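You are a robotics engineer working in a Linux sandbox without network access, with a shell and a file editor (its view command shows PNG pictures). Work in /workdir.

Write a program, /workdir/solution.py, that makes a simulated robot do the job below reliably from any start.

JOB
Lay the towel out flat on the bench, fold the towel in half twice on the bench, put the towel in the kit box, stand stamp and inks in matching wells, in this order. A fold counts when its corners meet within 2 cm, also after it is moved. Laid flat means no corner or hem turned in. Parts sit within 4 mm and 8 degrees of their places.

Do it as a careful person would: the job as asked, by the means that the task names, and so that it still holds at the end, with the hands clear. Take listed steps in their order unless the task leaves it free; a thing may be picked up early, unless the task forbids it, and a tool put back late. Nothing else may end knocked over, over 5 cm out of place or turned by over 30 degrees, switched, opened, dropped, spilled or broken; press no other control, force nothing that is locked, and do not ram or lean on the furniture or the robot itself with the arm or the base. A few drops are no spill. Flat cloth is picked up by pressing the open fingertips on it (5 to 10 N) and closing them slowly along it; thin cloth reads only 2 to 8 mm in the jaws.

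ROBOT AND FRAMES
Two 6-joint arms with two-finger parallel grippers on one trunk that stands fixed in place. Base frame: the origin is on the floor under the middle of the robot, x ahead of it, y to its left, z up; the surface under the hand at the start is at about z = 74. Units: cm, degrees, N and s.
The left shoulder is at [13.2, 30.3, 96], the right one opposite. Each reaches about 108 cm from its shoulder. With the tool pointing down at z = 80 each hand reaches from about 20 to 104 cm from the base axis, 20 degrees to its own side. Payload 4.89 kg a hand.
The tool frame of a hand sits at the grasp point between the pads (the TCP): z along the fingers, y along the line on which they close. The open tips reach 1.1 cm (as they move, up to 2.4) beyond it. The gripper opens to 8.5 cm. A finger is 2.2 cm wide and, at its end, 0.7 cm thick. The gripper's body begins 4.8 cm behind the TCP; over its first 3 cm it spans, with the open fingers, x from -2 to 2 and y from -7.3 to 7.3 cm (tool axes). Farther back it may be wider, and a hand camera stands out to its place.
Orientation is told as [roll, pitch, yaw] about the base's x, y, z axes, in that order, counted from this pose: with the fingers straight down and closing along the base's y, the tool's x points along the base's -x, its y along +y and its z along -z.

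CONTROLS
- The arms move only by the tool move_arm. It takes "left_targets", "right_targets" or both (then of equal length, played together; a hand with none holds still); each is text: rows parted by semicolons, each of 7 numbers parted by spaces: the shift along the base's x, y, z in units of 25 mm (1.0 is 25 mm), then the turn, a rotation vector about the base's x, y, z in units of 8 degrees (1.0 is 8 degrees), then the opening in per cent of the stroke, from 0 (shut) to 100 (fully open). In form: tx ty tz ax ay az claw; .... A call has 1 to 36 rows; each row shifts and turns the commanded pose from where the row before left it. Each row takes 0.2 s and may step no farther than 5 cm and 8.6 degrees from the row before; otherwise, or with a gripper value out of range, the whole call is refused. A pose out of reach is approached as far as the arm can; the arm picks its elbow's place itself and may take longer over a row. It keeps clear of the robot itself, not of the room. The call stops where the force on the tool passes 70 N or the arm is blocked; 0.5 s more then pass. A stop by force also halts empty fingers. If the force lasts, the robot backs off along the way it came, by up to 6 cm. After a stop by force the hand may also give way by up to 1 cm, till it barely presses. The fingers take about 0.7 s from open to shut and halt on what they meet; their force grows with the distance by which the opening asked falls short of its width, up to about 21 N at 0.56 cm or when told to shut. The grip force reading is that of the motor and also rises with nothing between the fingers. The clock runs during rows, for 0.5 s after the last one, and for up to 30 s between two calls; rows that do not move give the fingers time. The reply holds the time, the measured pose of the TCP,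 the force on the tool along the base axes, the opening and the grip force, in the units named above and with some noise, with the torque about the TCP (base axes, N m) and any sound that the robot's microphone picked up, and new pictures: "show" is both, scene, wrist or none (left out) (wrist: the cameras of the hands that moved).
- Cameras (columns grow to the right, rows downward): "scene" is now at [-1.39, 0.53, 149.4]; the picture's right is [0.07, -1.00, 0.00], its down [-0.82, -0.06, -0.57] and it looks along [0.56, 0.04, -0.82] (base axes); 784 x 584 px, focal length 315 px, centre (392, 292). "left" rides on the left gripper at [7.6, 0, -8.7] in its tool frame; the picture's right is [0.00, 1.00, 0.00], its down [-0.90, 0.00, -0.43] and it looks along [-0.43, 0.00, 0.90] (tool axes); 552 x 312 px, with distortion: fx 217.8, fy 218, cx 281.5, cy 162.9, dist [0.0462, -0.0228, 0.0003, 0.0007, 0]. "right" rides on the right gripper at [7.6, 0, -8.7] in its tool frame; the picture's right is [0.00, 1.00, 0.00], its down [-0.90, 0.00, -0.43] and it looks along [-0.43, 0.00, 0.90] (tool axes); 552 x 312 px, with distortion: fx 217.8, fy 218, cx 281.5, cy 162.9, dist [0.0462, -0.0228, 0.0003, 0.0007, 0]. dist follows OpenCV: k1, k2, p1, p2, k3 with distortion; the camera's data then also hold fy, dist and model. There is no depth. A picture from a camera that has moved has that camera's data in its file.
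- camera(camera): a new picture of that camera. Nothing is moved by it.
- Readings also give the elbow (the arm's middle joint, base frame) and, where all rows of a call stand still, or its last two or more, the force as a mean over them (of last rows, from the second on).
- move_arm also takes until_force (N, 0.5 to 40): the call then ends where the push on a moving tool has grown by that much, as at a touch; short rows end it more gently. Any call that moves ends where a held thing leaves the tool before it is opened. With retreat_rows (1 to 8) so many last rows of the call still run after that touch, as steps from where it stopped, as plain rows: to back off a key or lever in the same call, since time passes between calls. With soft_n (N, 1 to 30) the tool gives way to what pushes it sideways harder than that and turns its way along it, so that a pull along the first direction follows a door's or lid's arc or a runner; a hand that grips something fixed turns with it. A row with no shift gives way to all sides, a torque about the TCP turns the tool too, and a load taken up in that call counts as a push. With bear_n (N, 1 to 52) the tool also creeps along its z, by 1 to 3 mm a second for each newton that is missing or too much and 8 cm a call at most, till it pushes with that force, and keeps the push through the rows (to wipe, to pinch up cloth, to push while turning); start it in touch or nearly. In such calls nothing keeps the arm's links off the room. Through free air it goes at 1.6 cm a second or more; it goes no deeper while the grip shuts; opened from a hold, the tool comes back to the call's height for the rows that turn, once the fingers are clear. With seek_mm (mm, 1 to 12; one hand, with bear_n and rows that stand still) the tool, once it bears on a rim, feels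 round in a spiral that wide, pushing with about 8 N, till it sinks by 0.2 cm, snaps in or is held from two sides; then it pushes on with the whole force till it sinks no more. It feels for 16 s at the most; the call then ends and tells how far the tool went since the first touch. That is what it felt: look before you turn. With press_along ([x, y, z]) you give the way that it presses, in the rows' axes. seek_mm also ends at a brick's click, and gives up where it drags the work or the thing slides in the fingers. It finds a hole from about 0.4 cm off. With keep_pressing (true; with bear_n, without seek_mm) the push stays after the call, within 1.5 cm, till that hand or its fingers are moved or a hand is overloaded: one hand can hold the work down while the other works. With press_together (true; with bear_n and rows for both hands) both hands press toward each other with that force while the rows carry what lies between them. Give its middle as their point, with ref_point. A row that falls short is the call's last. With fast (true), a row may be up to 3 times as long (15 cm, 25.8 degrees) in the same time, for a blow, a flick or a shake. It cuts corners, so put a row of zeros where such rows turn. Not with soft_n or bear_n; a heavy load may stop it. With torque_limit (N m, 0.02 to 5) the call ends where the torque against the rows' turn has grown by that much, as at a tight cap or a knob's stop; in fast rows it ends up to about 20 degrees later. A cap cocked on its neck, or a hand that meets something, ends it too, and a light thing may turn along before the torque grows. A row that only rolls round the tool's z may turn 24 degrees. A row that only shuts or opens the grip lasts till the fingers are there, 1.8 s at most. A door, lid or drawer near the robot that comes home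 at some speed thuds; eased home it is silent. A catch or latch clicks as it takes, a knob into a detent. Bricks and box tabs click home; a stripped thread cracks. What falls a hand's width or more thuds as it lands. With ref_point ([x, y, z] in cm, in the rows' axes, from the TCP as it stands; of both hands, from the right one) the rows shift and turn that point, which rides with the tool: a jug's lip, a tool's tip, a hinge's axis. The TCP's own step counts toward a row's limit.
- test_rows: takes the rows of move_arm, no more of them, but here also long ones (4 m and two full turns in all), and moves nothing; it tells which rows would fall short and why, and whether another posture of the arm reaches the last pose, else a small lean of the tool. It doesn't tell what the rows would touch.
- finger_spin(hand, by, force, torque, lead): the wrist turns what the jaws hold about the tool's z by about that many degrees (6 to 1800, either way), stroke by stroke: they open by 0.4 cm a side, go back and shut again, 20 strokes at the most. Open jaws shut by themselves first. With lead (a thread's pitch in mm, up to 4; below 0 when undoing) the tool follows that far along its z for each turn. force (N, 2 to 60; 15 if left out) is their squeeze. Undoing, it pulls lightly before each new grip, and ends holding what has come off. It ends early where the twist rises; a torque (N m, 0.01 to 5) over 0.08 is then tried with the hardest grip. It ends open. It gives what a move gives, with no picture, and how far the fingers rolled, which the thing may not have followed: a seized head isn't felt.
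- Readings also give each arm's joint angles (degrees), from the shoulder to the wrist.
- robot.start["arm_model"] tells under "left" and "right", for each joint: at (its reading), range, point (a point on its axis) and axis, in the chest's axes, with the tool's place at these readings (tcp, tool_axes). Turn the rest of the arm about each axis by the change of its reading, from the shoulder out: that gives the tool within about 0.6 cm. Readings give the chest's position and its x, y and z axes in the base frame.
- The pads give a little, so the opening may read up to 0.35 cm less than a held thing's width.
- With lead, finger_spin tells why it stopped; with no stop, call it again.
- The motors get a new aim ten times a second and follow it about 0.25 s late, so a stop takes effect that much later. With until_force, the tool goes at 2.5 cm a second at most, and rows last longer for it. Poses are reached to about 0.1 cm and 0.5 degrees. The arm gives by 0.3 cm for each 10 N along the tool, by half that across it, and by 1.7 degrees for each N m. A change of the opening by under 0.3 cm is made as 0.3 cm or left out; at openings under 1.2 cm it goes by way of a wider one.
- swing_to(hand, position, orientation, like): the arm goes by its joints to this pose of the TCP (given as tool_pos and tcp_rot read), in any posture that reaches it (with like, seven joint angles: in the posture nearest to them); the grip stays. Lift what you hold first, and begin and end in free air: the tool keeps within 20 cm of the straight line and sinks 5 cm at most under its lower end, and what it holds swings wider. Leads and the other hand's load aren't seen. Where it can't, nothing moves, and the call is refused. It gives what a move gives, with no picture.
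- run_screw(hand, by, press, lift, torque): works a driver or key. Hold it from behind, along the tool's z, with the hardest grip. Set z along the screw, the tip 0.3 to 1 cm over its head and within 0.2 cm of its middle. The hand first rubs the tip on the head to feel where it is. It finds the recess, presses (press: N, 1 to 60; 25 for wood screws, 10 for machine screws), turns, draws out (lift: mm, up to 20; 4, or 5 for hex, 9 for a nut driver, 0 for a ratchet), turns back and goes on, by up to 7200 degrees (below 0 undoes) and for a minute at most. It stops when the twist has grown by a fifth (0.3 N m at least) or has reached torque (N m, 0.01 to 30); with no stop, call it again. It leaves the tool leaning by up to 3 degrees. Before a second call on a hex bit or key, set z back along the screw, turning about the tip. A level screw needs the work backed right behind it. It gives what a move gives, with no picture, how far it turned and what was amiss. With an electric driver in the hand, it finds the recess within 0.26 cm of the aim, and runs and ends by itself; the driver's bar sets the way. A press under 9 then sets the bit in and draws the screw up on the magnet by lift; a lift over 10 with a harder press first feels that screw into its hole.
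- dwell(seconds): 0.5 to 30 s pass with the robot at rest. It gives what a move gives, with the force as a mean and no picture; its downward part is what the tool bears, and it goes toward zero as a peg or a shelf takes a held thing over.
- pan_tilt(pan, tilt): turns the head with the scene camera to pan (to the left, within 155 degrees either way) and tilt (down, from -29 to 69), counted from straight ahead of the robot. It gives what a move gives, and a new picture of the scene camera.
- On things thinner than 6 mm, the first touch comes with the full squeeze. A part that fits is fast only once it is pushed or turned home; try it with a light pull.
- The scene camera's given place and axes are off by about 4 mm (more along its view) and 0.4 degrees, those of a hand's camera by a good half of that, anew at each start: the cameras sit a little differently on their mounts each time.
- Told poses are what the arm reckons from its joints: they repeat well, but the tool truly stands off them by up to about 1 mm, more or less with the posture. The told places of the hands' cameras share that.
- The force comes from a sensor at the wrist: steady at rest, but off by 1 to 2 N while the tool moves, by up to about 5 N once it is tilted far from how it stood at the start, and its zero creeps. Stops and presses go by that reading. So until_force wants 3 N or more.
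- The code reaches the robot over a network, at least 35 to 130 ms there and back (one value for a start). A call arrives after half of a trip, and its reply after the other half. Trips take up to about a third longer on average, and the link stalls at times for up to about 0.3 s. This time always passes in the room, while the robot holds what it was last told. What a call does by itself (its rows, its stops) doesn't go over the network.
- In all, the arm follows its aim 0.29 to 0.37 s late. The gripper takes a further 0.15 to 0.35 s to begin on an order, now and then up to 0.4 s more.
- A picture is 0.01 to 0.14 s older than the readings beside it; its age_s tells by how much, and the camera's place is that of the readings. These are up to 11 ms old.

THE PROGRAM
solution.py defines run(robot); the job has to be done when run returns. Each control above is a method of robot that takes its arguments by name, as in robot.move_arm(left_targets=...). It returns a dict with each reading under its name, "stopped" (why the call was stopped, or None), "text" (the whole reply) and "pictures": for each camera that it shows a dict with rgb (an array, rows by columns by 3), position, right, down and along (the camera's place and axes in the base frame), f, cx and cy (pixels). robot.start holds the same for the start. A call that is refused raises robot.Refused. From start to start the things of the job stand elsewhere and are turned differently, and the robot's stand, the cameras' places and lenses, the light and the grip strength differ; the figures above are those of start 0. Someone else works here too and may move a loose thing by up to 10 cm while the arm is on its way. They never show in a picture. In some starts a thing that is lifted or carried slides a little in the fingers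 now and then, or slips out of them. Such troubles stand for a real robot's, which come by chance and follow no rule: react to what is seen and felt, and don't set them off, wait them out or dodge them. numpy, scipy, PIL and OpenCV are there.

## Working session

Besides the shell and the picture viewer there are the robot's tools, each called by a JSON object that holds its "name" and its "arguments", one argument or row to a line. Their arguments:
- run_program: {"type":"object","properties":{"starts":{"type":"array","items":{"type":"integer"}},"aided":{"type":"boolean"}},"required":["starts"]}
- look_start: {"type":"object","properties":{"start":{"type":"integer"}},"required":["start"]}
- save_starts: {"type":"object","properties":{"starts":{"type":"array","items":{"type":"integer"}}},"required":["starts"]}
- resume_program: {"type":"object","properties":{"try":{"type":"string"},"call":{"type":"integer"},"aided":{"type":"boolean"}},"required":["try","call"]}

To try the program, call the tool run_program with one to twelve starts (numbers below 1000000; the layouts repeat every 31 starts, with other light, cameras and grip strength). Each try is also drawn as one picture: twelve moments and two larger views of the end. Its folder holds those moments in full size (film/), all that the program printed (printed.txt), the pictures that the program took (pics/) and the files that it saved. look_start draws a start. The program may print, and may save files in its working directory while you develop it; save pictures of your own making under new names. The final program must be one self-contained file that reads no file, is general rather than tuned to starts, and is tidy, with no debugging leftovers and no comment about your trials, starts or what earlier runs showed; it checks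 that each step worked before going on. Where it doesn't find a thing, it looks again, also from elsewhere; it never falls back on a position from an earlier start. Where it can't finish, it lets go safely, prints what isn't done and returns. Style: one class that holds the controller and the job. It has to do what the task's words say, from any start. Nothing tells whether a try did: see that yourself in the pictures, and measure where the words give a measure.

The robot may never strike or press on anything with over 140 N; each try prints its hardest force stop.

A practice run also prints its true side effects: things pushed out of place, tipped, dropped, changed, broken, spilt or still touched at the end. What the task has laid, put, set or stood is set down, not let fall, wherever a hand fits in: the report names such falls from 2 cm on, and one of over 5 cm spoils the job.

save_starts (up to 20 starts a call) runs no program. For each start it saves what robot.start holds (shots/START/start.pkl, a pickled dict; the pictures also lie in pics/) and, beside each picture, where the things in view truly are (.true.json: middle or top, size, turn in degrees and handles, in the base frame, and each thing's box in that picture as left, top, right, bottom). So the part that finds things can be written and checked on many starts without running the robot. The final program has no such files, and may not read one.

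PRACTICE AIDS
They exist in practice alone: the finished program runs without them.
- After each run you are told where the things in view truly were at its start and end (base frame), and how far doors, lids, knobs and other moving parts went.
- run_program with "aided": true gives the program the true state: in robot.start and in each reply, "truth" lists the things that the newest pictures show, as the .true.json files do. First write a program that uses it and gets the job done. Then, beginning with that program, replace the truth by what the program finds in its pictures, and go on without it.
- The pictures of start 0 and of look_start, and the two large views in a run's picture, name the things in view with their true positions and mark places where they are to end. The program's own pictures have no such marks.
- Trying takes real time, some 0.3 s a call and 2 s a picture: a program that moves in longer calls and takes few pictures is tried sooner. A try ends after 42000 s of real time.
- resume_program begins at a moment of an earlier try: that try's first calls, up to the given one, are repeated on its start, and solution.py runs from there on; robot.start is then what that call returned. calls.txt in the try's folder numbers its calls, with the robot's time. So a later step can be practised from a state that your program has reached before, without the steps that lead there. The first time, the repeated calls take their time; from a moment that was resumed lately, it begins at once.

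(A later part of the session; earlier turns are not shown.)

View /workdir/tmp/a.png

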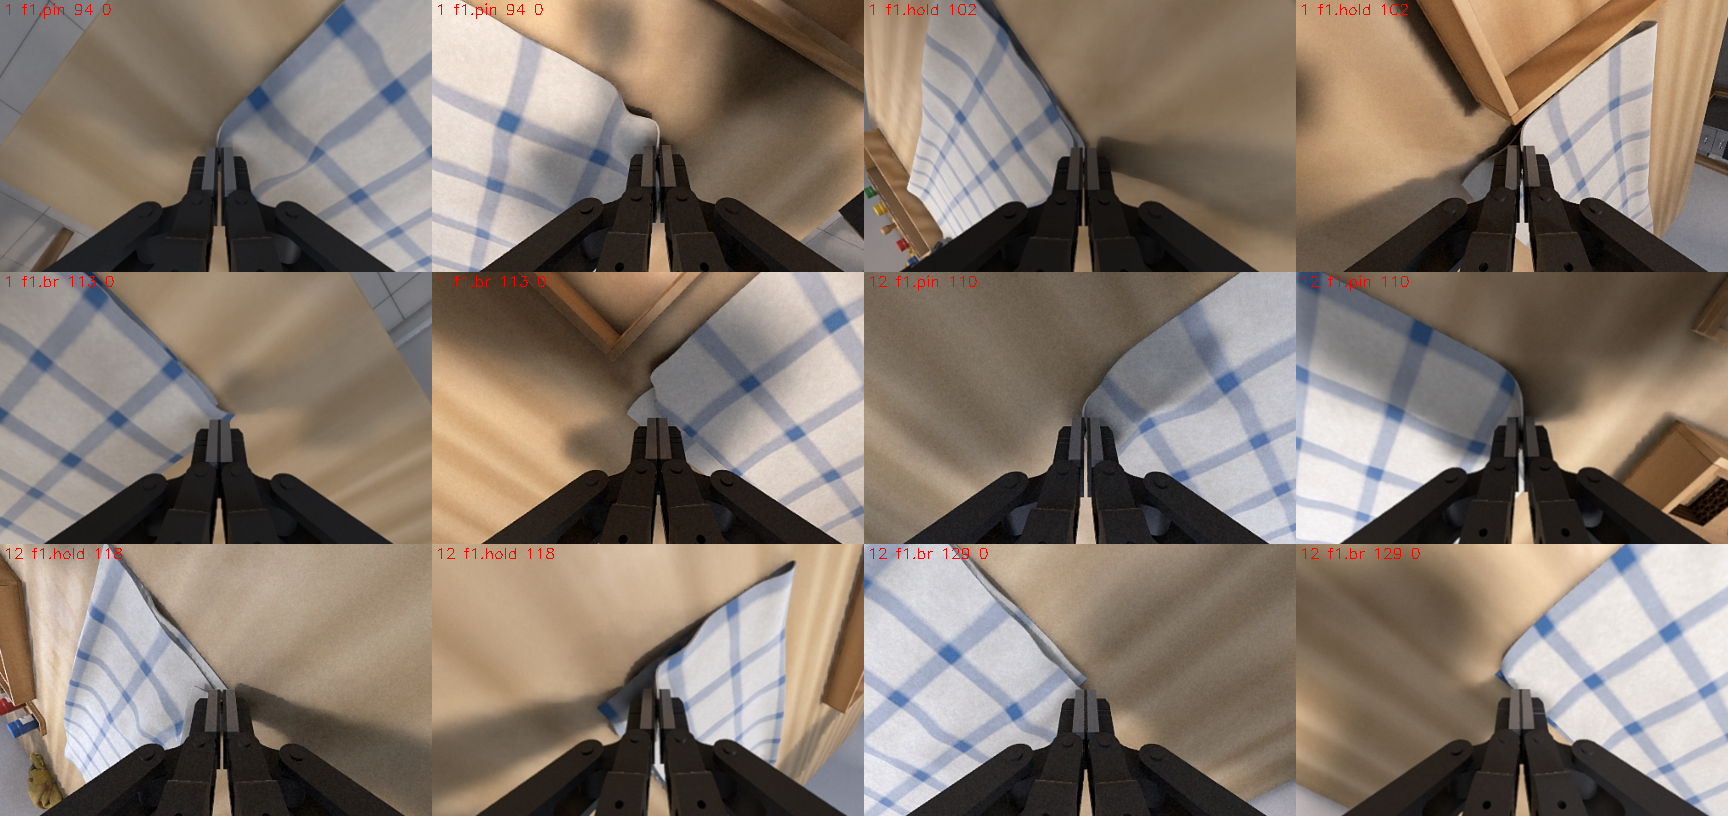

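```bash
cd /workdir && for s in 0 1 3 7 9 12 16 22 26; do echo "== $s"; awk '/>> FLAT/{f=1} /f1.br/{f=0} f' runs/040_start$s/log.txt | grep -E '^>> (pinch|span)' | cut -c1-190; grep -B3 '>> FLAT' runs/040_start$s/log.txt | grep CORN | cut -c1-150; done
```

```text
== 0
>> pinch 115 l w 0.29 c2 [-0.  -0.2 -0. ] lean 2 sl 41 sw 0 r w 0.29 c3 [0.1 0.  0. ] lean 2 sl 44 sw 0
>> span 42.7
>> CORN scan 107 [[0.6,-0.0,0.0,0.7],[0.2,-0.4,0.0,0.1],[-0.2,0.0,0.0,0.1],[0.1,0.0,0.0,0.3]]
== 1
>> pinch 92 l w 0.15 c0 [-0.   0.1  0.1] lean 2 sl 46 sw 0 r w 0.19 c1 [-0.1  0.2  0.1] lean 2 sl 25 sw 0
>> span 45.5
>> CORN scan 84 [[0.0,0.1,0.3,0.4],[-0.0,0.2,0.9,0.4],[0.4,0.9,0.8,0.7],[0.0,0.5,0.2,0.6]]
== 3
>> pinch 117 l w 0.25 c1 [ 0.1 -0.1  0.6] lean 2 sl 36 sw 0 r w 0.17 c0 [ 0.1 -0.8  1.2] lean 2 sl 43 sw 0
>> span 42.5
>> CORN scan 109 [[0.2,-0.3,0.0,0.3],[0.8,-0.2,0.3,0.7],[-0.4,-0.0,0.4,0.1],[-0.2,0.4,0.0,0.5]]
== 7
>> pinch 100 l w 0.16 c2 [0.1 0.3 0.2] lean 2 sl 43 sw 0 r w 0.23 c3 [0.1 0.  1. ] lean 2 sl 43 sw 0
>> span 42.5
>> CORN scan 92 [[0.2,0.0,0.0,0.3],[0.4,0.2,0.1,0.4],[0.4,0.6,0.9,0.7],[0.1,0.2,0.5,0.5]]
== 9
>> pinch 182 l w 0.16 c2 [0.  0.  0.1] lean 2 sl 46 sw 0 r w 0.21 c3 [0.1 0.2 1.9] lean 2 sl 40 sw 0
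>> span 43.7
>> pinch 206 l w 0.21 c1 [ 0.1 -0.2 -0. ] lean 2 sl 43 sw 0 r w 0.21 c0 [0.  0.5 1.1] lean 2 sl 41 sw 0
>> span 42.8
>> CORN scan 174 [[0.5,-0.0,0.0,0.5],[0.3,-0.4,0.0,0.1],[0.1,0.6,0.2,0.7],[0.2,0.1,0.5,0.1]]
== 12
>> pinch 108 l w 0.16 c2 [ 0.  -0.1  0.2] lean 2 sl 35 sw 0 r w 0.24 c3 [ 0.1 -0.   1.3] lean 2 sl 26 sw 0
>> span 45.0
>> CORN scan 100 [[0.4,-0.2,0.0,0.5],[0.8,-0.7,0.0,0.8],[0.4,1.1,0.8,0.8],[0.3,0.6,0.0,0.7]]
== 16
>> pinch 130 l w 0.16 c0 [ 0.  -0.2 -0. ] lean 2 sl 33 sw 0 r w 0.29 c1 [0.  0.2 1.3] lean 2 sl 30 sw 0
>> span 42.0
>> CORN scan 122 [[-0.0,0.2,0.3,0.3],[0.8,-0.8,0.0,0.6],[0.6,0.6,1.1,0.6],[0.3,0.6,0.0,0.8]]
== 22
>> pinch 118 l w 0.11 c3 [ 0.1 -0.   0.6] lean 2 sl 43 sw 0 r w 0.2 c2 [0.2 0.2 0.1] lean 2 sl 37 sw 0
>> pinch 131 l w 0.2 c3 [ 0.2 -0.1  2.4] lean 2 sl 45 sw 0
>> span 42.2
>> CORN scan 110 [[0.2,-0.1,0.5,0.3],[-0.0,-0.1,0.4,0.1],[-0.4,0.7,0.0,0.5],[0.5,0.6,0.4,0.9]]
== 26
>> pinch 131 l w 0.14 c1 [0.1 0.9 1.7] lean 2 sl 59 sw 0 r w 0.22 c0 [-0.1  0.1  0.3] lean 2 sl 42 sw 0
>> span 43.6
>> CORN scan 123 [[0.8,-0.6,0.0,0.8],[0.1,0.9,1.3,0.8],[-0.2,0.1,0.0,0.1],[0.2,0.5,0.0,0.5]]
```

```bash
cd /workdir && awk '/>> FLAT/{f=1} /f1.br/{f=0} f' runs/040_start16/log.txt | cut -c1-230; awk '/>> FLAT/{f=1} /f1.br/{f=0} f' runs/040_start9/log.txt | cut -c1-230 | sed -n 10,24p
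```

```text
>> FLAT 122 271 side -1
123 t275 r990 take/close_up/travel  l[69.9,23.8,84.7,-134.7,-0.1,0.1] F[0.2,0.2,1.0] w8.51 r[70.5,-15.6,84.7,134.6,-0.1,-0.1] F[-0.2,0.4,0.3] w8.48 
124 t275 r991 fold_lengthwise/take/close_up left 
125 t275 r992 fold_lengthwise/take/close_up right 
126 t277 r993 pinch/touch_down/travel  l[72.2,26.1,76.7,-122.7,1.8,-1.1] F[-0.1,0.2,1.2] w3.46 r[73.6,-17.4,76.7,121.8,1.7,0.9] F[-0.1,-0.4,0.2] w4.13 
127 t280 r998 take/pinch/touch_down  l[72.3,26.1,74.0,-122.8,1.8,-1.1] F[0.2,0.3,2.1] w3.46 stopped in row 9 (left hand): the force on the tool changed by as much as was asked; the c
128 t282 r1009 take/pinch/touch_down  r[73.6,-17.3,73.9,121.4,1.7,0.9] F[-0.3,0.2,1.3] w4.13 stopped in row 9 (right hand): the force on the tool changed by as much as was asked; the 
129 t286 r1032 take/pinch/stroke  l[73.7,25.2,74.2,-122.7,1.9,-1.1] F[-1.9,0.9,8.8] w0.16 r[75.4,-16.3,74.1,121.3,2.0,0.9] F[-2.3,-1.4,7.6] w0.29 
130 t288 r1040 take/pinch/lift  l[73.7,25.1,75.3,-122.7,1.7,-1.0] F[0.0,0.1,0.3] w0.16 r[75.4,-16.3,75.3,121.4,1.8,0.9] F[-0.4,-0.3,0.1] w0.29 
>> pinch 130 l w 0.16 c0 [ 0.  -0.2 -0. ] lean 2 sl 33 sw 0 r w 0.29 c1 [0.  0.2 1.3] lean 2 sl 30 sw 0
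131 t288 r1041 fold_lengthwise/take left 
132 t288 r1042 fold_lengthwise/take right 
>> GAP f1.pin 132 03/12 31.6 31.2 [-31.5, -1.7, 0.9] [-31.0, 2.9, 2.5] top 2.7
>> w ('l', 0.16, 2.6, 2) ('r', 0.29, 3.3, 2)
133 t289 r1052 fold_lengthwise/carry  l[75.7,25.1,79.5,-122.7,1.7,-1.0] F[-0.3,0.0,0.7] w0.16 r[77.4,-16.3,79.5,121.4,1.8,0.9] F[-0.2,0.3,-0.5] w0.29 
134 t292 r1065 fold_lengthwise/tauten  l[75.7,26.0,79.5,-122.7,1.7,-1.0] F[0.1,-1.0,0.5] w0.16 r[77.4,-17.2,79.5,121.4,1.8,1.0] F[-0.5,0.8,0.3] w0.29 stopped in row 9 (right hand): the force on the tool changed by as much as was a
>> span 42.0
135 t295 r1086 fold_lengthwise/carry  l[78.2,24.9,88.0,-79.1,-11.9,-14.4] F[0.8,0.1,1.9] w0.16 r[79.6,-17.1,88.0,80.6,-9.5,15.3] F[-0.4,1.1,0.5] w0.19 
136 t295 r1087 fold_lengthwise left 
137 t295 r1088 fold_lengthwise right 
138 t299 r1111 fold_lengthwise/carry  l[92.0,25.7,75.2,-56.6,-11.4,-22.4] F[1.2,0.3,3.5] w0.16 r[93.2,-16.3,75.2,59.3,-7.6,25.0] F[-0.5,1.0,1.2] w0.19 
139 t299 r1112 fold_lengthwise/release_corners left 
140 t299 r1113 fold_lengthwise/release_corners right 
>> GAP f1.hold 140 03/12 3.0 2.3 [-2.4, -1.6, 0.7] [-2.2, 0.5, 0.6] top 2.6
>> w ('l', 0.16, 0) ('r', 0.19, 0)
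141 t300 r1122 release_corners/release/set_jaws  l[92.0,25.7,75.2,-56.6,-11.4,-22.4] F[1.4,0.4,2.9] w1.57 r[93.2,-16.3,75.2,59.4,-7.6,25.0] F[-0.4,1.0,0.6] w1.6 
142 t302 r1134 fold_lengthwise/release_corners/release  l[95.0,27.6,82.1,-56.3,0.1,0.1] F[0.0,0.1,1.0] w1.57 r[96.2,-18.1,82.1,59.5,4.9,1.2] F[-0.2,0.2,0.0] w1.6 
143 t304 r1135 release/shake_off/set_jaws  l[95.0,27.6,82.1,-56.3,0.1,0.1] F[0.3,0.2,0.1] w8.51 r[96.2,-18.1,82.0,59.5,4.9,1.2] F[0.1,0.5,0.2] w8.51 
144 t305 r1136 release/shake_off/lift  l[95.0,27.6,87.0,-56.3,0.1,0.1] F[-0.2,0.0,0.5] w8.51 r[96.2,-18.1,87.0,59.4,6.2,1.7] F[-0.4,0.1,0.0] w8.48 
   TOWEL  [[88.1,28.1,75.4],[90.9,-18.2,75.6],[96.4,-18.4,74.9],[94.3,27.3,74.4]] 0.5 75.6
>> GAP f1.rel 144 03/12 6.3 5.5 [-6.2, 0.8, 1.0] [-5.5, 0.2, 0.7] top 1.6
145 t307 r1140 scoop_at/hover/travel  l[88.7,22.2,75.1,-44.2,-0.1,-0.0] F[0.3,-0.1,0.5] w0.0 r[90.3,-12.9,75.2,45.4,1.7,0.4] F[-0.4,-0.1,0.3] w0.0 
146 t309 r1149 scoop/scoop_at/play  l[88.7,22.1,74.9,-44.2,-0.1,-0.0] F[0.0,0.2,1.2] w0.0 r[90.3,-12.9,74.6,45.5,1.7,0.4] F[-0.1,0.3,0.8] w0.0 
147 t317 r1172 scoop/scoop_at/play  l[93.0,26.7,78.6,-44.2,0.0,0.0] F[0.0,0.3,0.3] w0.0 r[94.8,-17.3,78.4,45.5,1.9,0.4] F[-0.4,0.2,0.0] w0.0 
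148 t324 r1194 scoop/scoop_at/play  l[93.4,26.9,77.6,-44.2,0.1,0.0] F[0.0,0.0,0.3] w0.0 r[95.2,-17.7,77.2,45.4,1.9,0.4] F[-0.4,0.2,-0.3] w0.0 
149 t332 r1212 scoop/scoop_at/play  l[93.4,27.0,77.5,-44.2,0.1,0.0] F[0.1,-0.2,0.0] w0.0 r[95.2,-17.7,77.3,45.4,1.4,0.6] F[-0.4,-0.2,0.1] w0.0 
>> SCOOP 144 149 l [94.1,27.7] 46 2.4 r [95.9,-18.4] -45 2.4 passes 2
150 t332 r1213 fold_lengthwise/lay_out/scoop left 
151 t332 r1214 fold_lengthwise/lay_out/scoop right 
    j.phase=''; shape=j.lay_flat(); log('>> FLAT',j.n,round(j.state['time']),'side',j.held_side(shape))
                      ~~~~~~~~~~^^
  File "solution.py", line 1184, in lay_flat
    shape = self.find_towel()
  File "solution.py", line 1969, in _limited
    if self.state['time']>(650 if self.phase else 480): raise Late()
                                                        ^^^^^^^^^^^^
<run_path>.Late

>> pinch 182 l w 0.16 c2 [0.  0.  0.1] lean 2 sl 46 sw 0 r w 0.21 c3 [0.1 0.2 1.9] lean 2 sl 40 sw 0
183 t422 r1556 fold_lengthwise/take left 
184 t422 r1557 fold_lengthwise/take right 
>> GAP f1.pin 184 03/12 31.6 31.9 [31.5, -1.3, -2.7] [31.6, 4.4, -1.4] top 3.2
>> w ('l', 0.16, 2.6, 2) ('r', 0.21, 3.3, 2)
185 t424 r1567 fold_lengthwise/carry  l[58.4,40.4,79.5,-132.7,1.5,-1.1] F[-0.2,0.6,-0.2] w0.16 r[61.4,-1.0,79.5,133.2,1.4,1.4] F[-0.3,-0.4,1.0] w0.21 
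186 t427 r1585 fold_lengthwise/tauten  l[58.3,42.1,79.5,-132.6,1.5,-1.1] F[0.2,-1.4,0.0] w0.16 r[61.5,-2.8,79.5,133.2,1.3,1.5] F[0.2,1.2,1.0] w0.21 stopped in row 14 (right hand): the force on the tool changed by as much as was as
>> span 43.7
187 t431 r1606 fold_lengthwise/carry  l[61.9,42.3,88.1,-74.2,-14.3,-18.2] F[-1.2,-1.6,-0.7] w0.08 r[64.0,-1.4,88.0,78.6,-17.6,14.8] F[-0.6,0.5,1.1] w0.21 
188 t431 r1608 fold_lengthwise left 
>> ERR 188 the towel is not where it was
189 t434 r1623 put_down  l[61.9,42.3,77.0,-74.2,-14.2,-18.2] F[-0.9,-0.6,-0.6] w0.08 r[64.0,-1.4,77.0,78.5,-17.9,14.6] F[0.6,-0.1,0.9] w0.21 
190 t436 r1633 put_down/set_jaws  l[61.9,42.3,77.0,-74.2,-14.2,-18.2] F[-0.7,-0.5,-0.4] w2.99 r[64.0,-1.4,77.0,78.5,-18.0,14.6] F[0.8,-0.2,0.9] w2.99 
191 t437 r1635 put_down  l[61.9,42.3,82.0,-74.1,-0.1,0.1] F[-0.5,0.5,-0.6] w2.99 r[64.0,-1.4,82.0,78.6,0.2,-0.0] F[-0.2,0.0,0.8] w2.99 
192 t439 r1636 put_down/shake_off/set_jaws  l[61.9,42.3,82.0,-74.1,-0.1,0.1] F[-0.6,0.0,-0.6] w8.48 r[64.0,-1.4,82.0,78.6,0.1,-0.0] F[-0.5,-0.1,0.8] w8.53 
```

```bash
cd /workdir && cat dev/t5.py | head -20; cat > dev/f1.py <<'E'
# fold 1: top and bottom corner through the calls, from the fingertips at the hold (ahead, outward, z): f1.py RUNPREFIX
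import sys,glob,re; sys.path.insert(0,'dev'); from t5 import *
for run in sorted(glob.glob('runs/'+sys.argv[1]+'*'),key=lambda r:int(r.split('start')[1])):
    R={r[0]:r for r in recs(run)}; L=open(run+'/log.txt').read().split('\n'); K=lambda n:np.array(R[n][3]['towel']['own_corners'])
    ang=np.radians(float([l for l in L if '@site' in l][0].split()[-1])); A=np.array([[np.cos(ang),np.sin(ang),0],[-np.sin(ang),np.cos(ang),0],[0,0,1]])
    for i,l in enumerate(L):
        if not l.startswith('>> GAP f1.hold'): continue
        n=int(l.split()[3]); mv=[m for m in L[:i] if 'lengthwise/carry' in m]
        if not mv or int(mv[-1].split()[0])<n-5: continue
        ns=[int(mv[-2].split()[0]),n]+[int(m.split()[3]) for m in L[i+1:i+30] if re.match('>> GAP f1.(rel|br)',m)]
        for h,s in(('l',1),('r',-1)):
            p=np.array(re.search(' '+h+r'\[([^\]]*)\]',mv[-1]).group(1).split(','),float)[:3]; p[2]=74.1
            w,c,v=[x for m in L[:i] if m.startswith('>> pinch') for x in re.findall(' '+h+r' w ([\d.]+) c(\d) \[([^\]]*)\]',m)][-1]; c=int(c)
            f=lambda k,ns:' '.join('%4.1f,%4.1f,%3.1f'%tuple(A@(K(n)[k]-p)*[1,s,1]) for n in ns)
            print('%3s'%run[14:],n,h,'%4s'%w,'z%4.1f'%float(v.split()[2]),'T',f(c,ns[1:]),' B',f(3-c,ns),' gap %.1f'%np.linalg.norm((K(ns[-1])[c]-K(ns[-1])[3-c])[:2]))
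E
python3 dev/f1.py 040
```

```text
import pickle,sys,numpy as np
np.set_printoptions(precision=1,suppress=True,linewidth=200)
def recs(run):
    o=[]
    with open(run+'/states.pkl','rb') as f:
        while True:
            try:o.append(pickle.load(f))
            except EOFError:return o
if __name__=='__main__':
  for run in sys.argv[1:]:
    R=recs(run); seen=[int(l.split()[2]) for l in open(run+'/log.txt') if l.startswith('>> SEEN')]
    print(run)
    for r in R:
        if r[0] in seen:
            t=r[3]['towel']; K=np.array(t['own_corners'])
            if t['lies_open']>0.88:
                s=np.cross(K[1,:2]-K[0,:2],K[3,:2]-K[0,:2])>0
                print(r[0],t['lies_open'],'up' if s else 'dn','near','01' if K[:2,0].mean()<K[2:,0].mean() else '23',K[:,2]-74.1,np.linalg.norm(np.roll(K,-1,0)[:,:2]-K[:,:2],axis=1),t['top_z'])
  0 125 l 0.29 z-0.0 T  0.0,-0.1,1.2  3.5, 0.0,1.3  4.0, 0.1,1.2  B  1.2, 2.0,0.0  1.4, 1.8,0.0  1.3, 1.9,0.0  1.3, 1.9,0.0  gap 3.2
  0 125 r 0.29 z 0.0 T  0.1,-0.0,1.2  1.5, 1.8,1.4  2.1, 2.2,1.3  B  1.8, 2.1,0.0  1.8, 2.2,0.0  1.8, 2.2,0.0  1.8, 2.2,0.0  gap 0.3
  1 102 l 0.15 z 0.1 T  0.0, 0.0,1.1  1.9,-0.1,0.0  1.9,-0.1,0.0  B  1.2, 0.2,0.3  0.3,-0.3,0.3  0.3,-0.2,0.3  0.3,-0.2,0.3  gap 1.6
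  1 102 r 0.19 z 0.1 T -0.1, 0.3,1.1  0.7, 0.2,0.3  0.3,-0.0,0.2  B  2.2,-0.0,0.2  3.6, 0.7,0.2  3.6, 0.7,0.2  3.7, 0.6,0.2  gap 3.5
  3 127 l 0.25 z 0.6 T  0.3, 0.3,1.8  1.5, 0.5,1.4  2.1, 1.1,1.1  B  2.1, 2.5,0.0  2.1, 2.4,0.0  2.1, 2.4,0.0  2.2, 2.3,0.0  gap 1.2
  3 127 r 0.17 z 1.2 T  1.1,-0.1,2.2  2.1, 1.6,0.9  2.2, 1.7,0.7  B  1.8, 2.1,0.0  1.8, 2.1,0.0  1.8, 2.2,0.0  1.8, 2.3,0.0  gap 0.7
  7 110 l 0.16 z 0.2 T  0.1, 0.0,1.2  1.7, 1.5,0.2  4.6, 0.6,0.0  B  1.8, 2.0,0.0  1.9, 1.9,0.0  1.8, 1.9,0.0  1.8, 1.9,0.0  gap 3.1
  7 110 r 0.23 z 1.0 T  0.4, 0.3,2.0  1.9, 0.9,1.1  2.8, 1.3,0.9  B  2.2, 2.3,0.5  2.0, 2.3,0.4  2.0, 2.3,0.4  2.2, 2.5,0.4  gap 1.3
 12 118 l 0.16 z 0.2 T -0.1, 0.3,1.2  3.1,-0.4,0.0  4.1,-0.7,0.0  B  1.6, 0.7,0.0  1.2, 0.1,0.0  1.2, 0.1,0.0  1.2, 0.0,0.0  gap 3.0
 12 118 r 0.24 z 1.3 T  0.5, 0.4,2.4  2.0, 1.0,1.1  2.2, 1.8,0.0  B  2.3, 0.7,0.0  3.0, 1.5,0.0  3.0, 1.5,0.0  3.0, 1.6,0.0  gap 0.8
 16 140 l 0.16 z-0.0 T -0.1, 0.0,1.0 -3.9, 2.4,1.3 -3.9, 2.4,1.3  B  2.0, 2.1,0.3  2.3, 1.6,0.3  2.3, 1.6,0.3  2.3, 1.6,0.3  gap 6.3
 16 140 r 0.29 z 1.3 T -0.1, 0.8,2.0 -2.3, 1.9,1.5 -2.3, 1.9,1.5  B  2.6, 1.9,0.0  2.1, 1.3,1.4  3.2, 2.1,0.8  3.3, 2.1,0.6  gap 5.6
 22 140 l  0.2 z 2.4 T  0.0, 1.4,3.2 -3.7, 2.0,1.1 -3.6, 1.8,1.1  B  1.0, 2.5,0.5  0.8, 2.8,0.3  0.9, 2.7,0.4  1.0, 2.5,0.4  gap 4.7
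 22 140 r  0.2 z 0.1 T -0.2, 0.1,1.3  0.7, 0.5,3.8 -1.9, 2.5,0.2  B  2.1, 1.8,0.0  2.1, 1.8,0.0  2.1, 1.8,0.0  2.1, 1.8,0.0  gap 4.1
 26 141 l 0.14 z 1.7 T  0.8, 0.4,2.7  1.8, 1.5,0.0  1.8, 1.5,0.0  B  0.8, 1.7,0.0  0.8, 1.7,0.0  0.8, 1.7,0.0  0.8, 1.7,0.0  gap 1.0
 26 141 r 0.22 z 0.3 T  0.1, 0.3,1.4  2.1, 1.2,0.1  2.1, 1.2,0.1  B  2.0, 1.6,0.0  1.8, 2.0,0.0  1.9, 1.9,0.0  1.9, 1.9,0.0  gap 0.7
```

```bash
cd /workdir && cat dev/off.py; ls runs/040_start12/pics | wc -l; rm -f tmp/a.png; python3 - <<'E'
import cv2,numpy as np
T=[cv2.resize(cv2.imread(f'runs/040_start{s}/v{n}.png')[95:265,25:-25],None,fx=2,fy=2,interpolation=cv2.INTER_CUBIC) for s,n in((0,140),(1,118),(7,126),(12,134),(16,155),(22,155))]
cv2.imwrite('tmp/a.png',np.vstack([np.hstack(T[:2]),np.hstack(T[2:4]),np.hstack(T[4:])]))
E
```

```text
import sys,pickle,numpy as np
sys.path.insert(0,'/workdir/dev')
from core import *
np.set_printoptions(precision=1,suppress=True,linewidth=200)
LAY={0:(67,15.5),1:(82,-29.5),2:(67,10.5),3:(82,-19.5),4:(87,-14.5),5:(97,-34.5),6:(87,-24.5),7:(77,-24.5),8:(67,-24.5),9:(92,-29.5),11:(62,-9.5),12:(62,10.5),15:(97,-24.5),16:(72,20.5),17:(102,-19.5),18:(72,15.5),22:(77,10.5),25:(82,-39.5),26:(72,-19.5),29:(87,-54.5)}
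def job(s):
    st=pickle.load(open('/workdir/shots/%d/start.pkl'%s,'rb'))
    j=KitJob(SimpleNamespace(start=st)); b=np.array(LAY[s])+[.3,0]
    g=j.grid(ROOM,.5,74); P=g.points[...,:2]
    j.bench=SimpleNamespace(grid=g,back=np.array([1.,0]),depth=b[0]+41.5,inside=np.min([41.5,79]-abs(P-b),axis=2),clutter=np.linalg.norm(P-b-[-5.3,-58],axis=2)<14)
    c=b+[-23.5,5]; j.box=SimpleNamespace(along=np.array([1.,0]),across=np.array([0,1.]),centre=c,bay=c+[0,3.3])
    j.parts={n:b+[-21+d,-18] for n,d in zip(INKS+('stamp',),(-12,-6,6,12,0))}
    j.mark_obstacles(); j.site=j.choose_site(); return j
import glob,json
from t5 import recs
_R={}
def replay(run,n,j=None):
    """the job as it was at camera call n of a run, and that picture"""
    R=_R.setdefault(run,None) or recs('/workdir/runs/'+run); _R[run]=R
    cams=[r for r in R if r[1] in('camera','pan_tilt')]; fs=sorted(glob.glob(f'/workdir/runs/{run}/pics/*.png'),key=lambda f:int(f.split('/')[-1].split('_')[0]))[-len(cams):]
    r,f=next((r,f) for r,f in zip(cams,fs) if r[0]==n)
    if j is None:
        j=KitJob(SimpleNamespace(start=r[2])); cs=sorted(glob.glob(f'/workdir/runs/{run}/ctx*.pkl'))
        vars(j).update(pickle.load(open(([c for c in cs if int(c.split('ctx')[1][:-4])<=n] or cs[:1])[-1],'rb')))
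    j.state.update(r[2]); j.truth=r[3]; raw=json.load(open(f[:-3]+'json')); raw['rgb']=cv2.imread(f)[...,::-1]; j.file=f
    return j,j.prepared(f.split('_')[-1][:-4],raw)
def sheet(T,c):
    T=list(T); T+=[T[0]*0]*(-len(T)%c); cv2.imwrite('/workdir/tmp/a.png',np.vstack([np.hstack(T[i:i+c]) for i in range(0,len(T),c)]))
102
```

View /workdir/tmp/a.png

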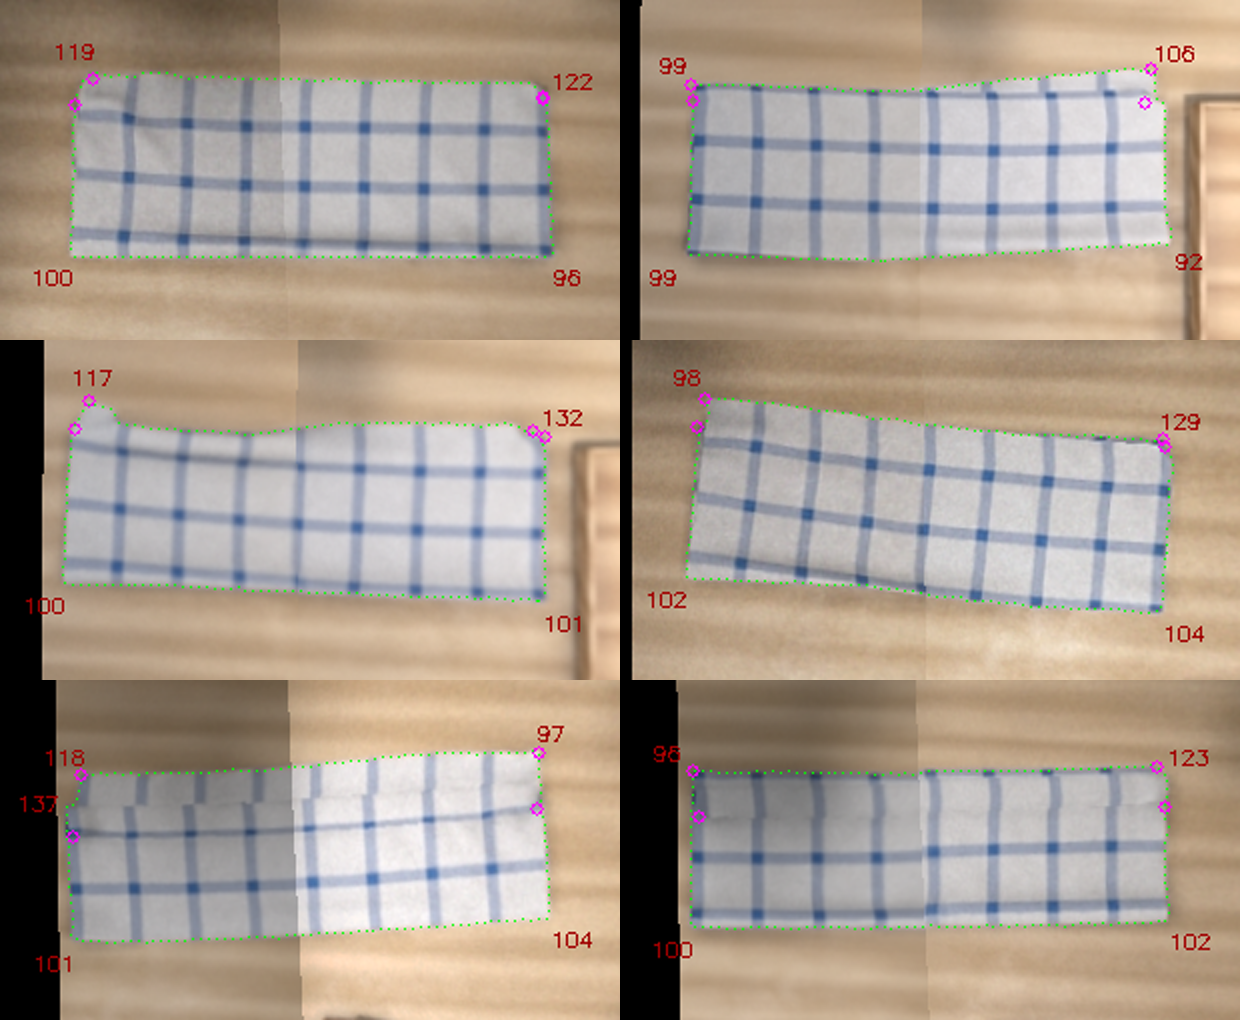

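```bash
cd /workdir && rm -f tmp/a.png; python3 dev/seq.py 040_start4 040_start29; for s in 4 17 29; do echo == $s; grep -E '^>> (CORN scan|span|spread|pinch)' runs/040_start$s/log.txt | sed 's/lean [0-9]* //g' | cut -c4-120 | grep -v spread; done
```

```text
== 4
pinch 17 l w 0.32 c3 [-0.1 -0.8  1.1] sl 0 sw 0
pinch 33 l w 0.2 c2 [-3.9 -5.1 -1. ] sl 45 sw 0 r w 0.0 c3 [ 2.4  0.8 -1.3] sl 33 sw 0
pinch 43 r w 0.2 c3 [ 2.1  0.2 -0.2] sl 38 sw 0
span 41.5
pinch 65 l w 0.24 c1 [0.1 1.1 0.2] sl 32 sw 0 r w 0.2 c0 [ 0.1 -1.1 -0.5] sl 48 sw 0
span 40.8
CORN scan 88 [[-0.5,0.1,0.0,0.2],[0.9,1.4,1.2,1.1],[-0.2,0.8,1.1,0.5],[2.1,2.9,0.0,2.3]]
CORN scan 102 [[-0.5,0.1,0.0,0.3],[0.6,1.1,1.3,1.0],[-0.2,0.8,1.1,0.5],[2.0,2.9,0.0,2.1]]
pinch 110 l w 0.16 c2 [-0.   0.1  0.1] sl 47 sw 0 r w 0.24 c3 [ 0.3  0.6 -0.9] sl 55 sw 0
span 41.0
CORN scan 135 [[2.1,1.1,0.0,1.7],[-1.2,2.2,3.1,0.5],[0.8,1.1,1.7,1.3],[0.6,0.8,0.0,1.3]]
CORN scan 158 [[1.9,1.0,0.0,1.7],[-0.9,2.1,3.1,0.8],[0.8,1.1,1.7,1.2],[0.7,0.9,0.0,1.5]]
pinch 166 l w 0.2 c1 [-0.  -1.3  0. ] sl 60 sw 0 r w 0.16 c0 [ 0.2 -1.2 -0.1] sl 46 sw 0
span 44.1
== 17
pinch 17 l w 0.16 c0 [-0.  -0.7  0.9] sl 0 sw 0
pinch 35 l w 0.21 c2 [ 0.  -0.2 -0.1] sl 25 sw 42 r w 0.16 c0 [-0.   0.6  1.1] sl 60 sw 0
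span 57.2
pinch 55 l w 0.16 c1 [-0.1  0.7 -0.7] sl 60 sw 30 r w 0.16 c0 [0.1 0.5 2.2] sl 60 sw -42
span 40.2
CORN scan 79 [[1.6,2.7,0.8,2.7],[1.0,0.8,1.1,0.9],[-0.5,0.5,0.0,0.4],[0.2,0.2,0.0,0.5]]
CORN scan 92 [[1.3,2.4,0.3,2.3],[1.0,0.7,1.1,0.8],[-0.4,0.6,0.0,0.4],[0.2,0.3,0.0,0.5]]
pinch 100 l w 0.21 c2 [0.  0.8 0.4] sl 60 sw 30 r w 0.21 c3 [-0.  -0.9 -0.7] sl 47 sw 0
span 39.6
CORN scan 126 [[1.4,1.2,0.0,1.2],[2.1,0.5,0.7,1.3],[1.0,1.0,0.8,1.0],[0.6,0.2,0.0,0.7]]
CORN scan 140 [[1.3,1.2,0.0,1.2],[2.1,0.5,0.7,1.3],[0.5,0.6,1.0,0.7],[0.5,0.2,0.0,0.7]]
CORN scan 154 [[1.4,1.2,0.0,1.2],[2.1,0.5,0.7,1.3],[0.5,0.5,1.0,0.6],[0.6,0.2,0.0,0.8]]
pinch 162 l w 0.23 c1 [ 0.1  0.5 -0.7] sl 60 sw 42 r w 0.0 c0 [-0.2 -1.  -0.7] sl 44 sw 0
CORN scan 190 [[0.9,1.2,0.0,1.7],[2.0,0.8,0.7,1.4],[0.5,0.5,1.0,0.7],[1.2,0.5,1.2,1.3]]
CORN scan 209 [[0.9,1.2,0.0,1.8],[1.9,0.7,0.7,1.3],[0.6,0.5,1.0,0.7],[1.2,0.3,1.2,1.3]]
pinch 217 l w 0.23 c2 [0.1 1.3 0.1] sl 44 sw 0 r w 0.16 c3 [0.  0.3 1.5] sl 38 sw 0
span 41.6
== 29
pinch 17 l w 0.21 c2 [0.  0.8 0.4] sl 0 sw 0
pinch 33 l w 0.04 c0 [ 1.9 -0.1 -1.1] sl 60 sw 0 r w 0.21 c2 [0.1 0.2 2.5] sl 60 sw 0
pinch 43 l w 0.21 c0 [ 0.1 -0.1  0.1] sl 60 sw 0
span 56.3
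pinch 64 l w 0.21 c0 [ 0.  -1.3  1.4] sl 60 sw 0 r w 0.29 c1 [ 0.1 -0.2  1. ] sl 35 sw 0
span 38.9
pinch 94 l w 0.21 c0 [0.  1.  1.2] sl 60 sw 0 r w 0.04 c2 [ 2.   0.9 -0.1] sl 58 sw 0
pinch 104 r w 0.15 c2 [ 0.  -0.7  1.2] sl 54 sw 0
span 57.3
pinch 124 l w 0.21 c3 [-0.  -0.4  0.6] sl 49 sw 0 r w 0.21 c2 [0.1 1.6 0.8] sl 60 sw -42
span 39.8
pinch 142 l w 0.15 c0 [-0.  -0.2  0.3] sl 53 sw 0 r w 0.29 c1 [ 0.1 -0.3  0.9] sl 44 sw 0
span 42.8
CORN scan 163 [[1.9,0.1,0.0,0.4],[0.3,-0.3,0.7,0.1],[0.8,1.3,1.0,1.8],[0.4,1.7,0.0,0.4]]
CORN scan 190 [[1.9,0.1,0.0,0.3],[0.3,-0.3,0.7,0.1],[0.8,1.3,1.0,1.8],[0.3,1.7,0.0,0.5]]
pinch 198 l w 0.25 c3 [ 0.1  0.7 -1.1] sl 48 sw 0 r w 0.21 c2 [ 0.1 -1.3 -0.1] sl 43 sw 0
span 43.4
```

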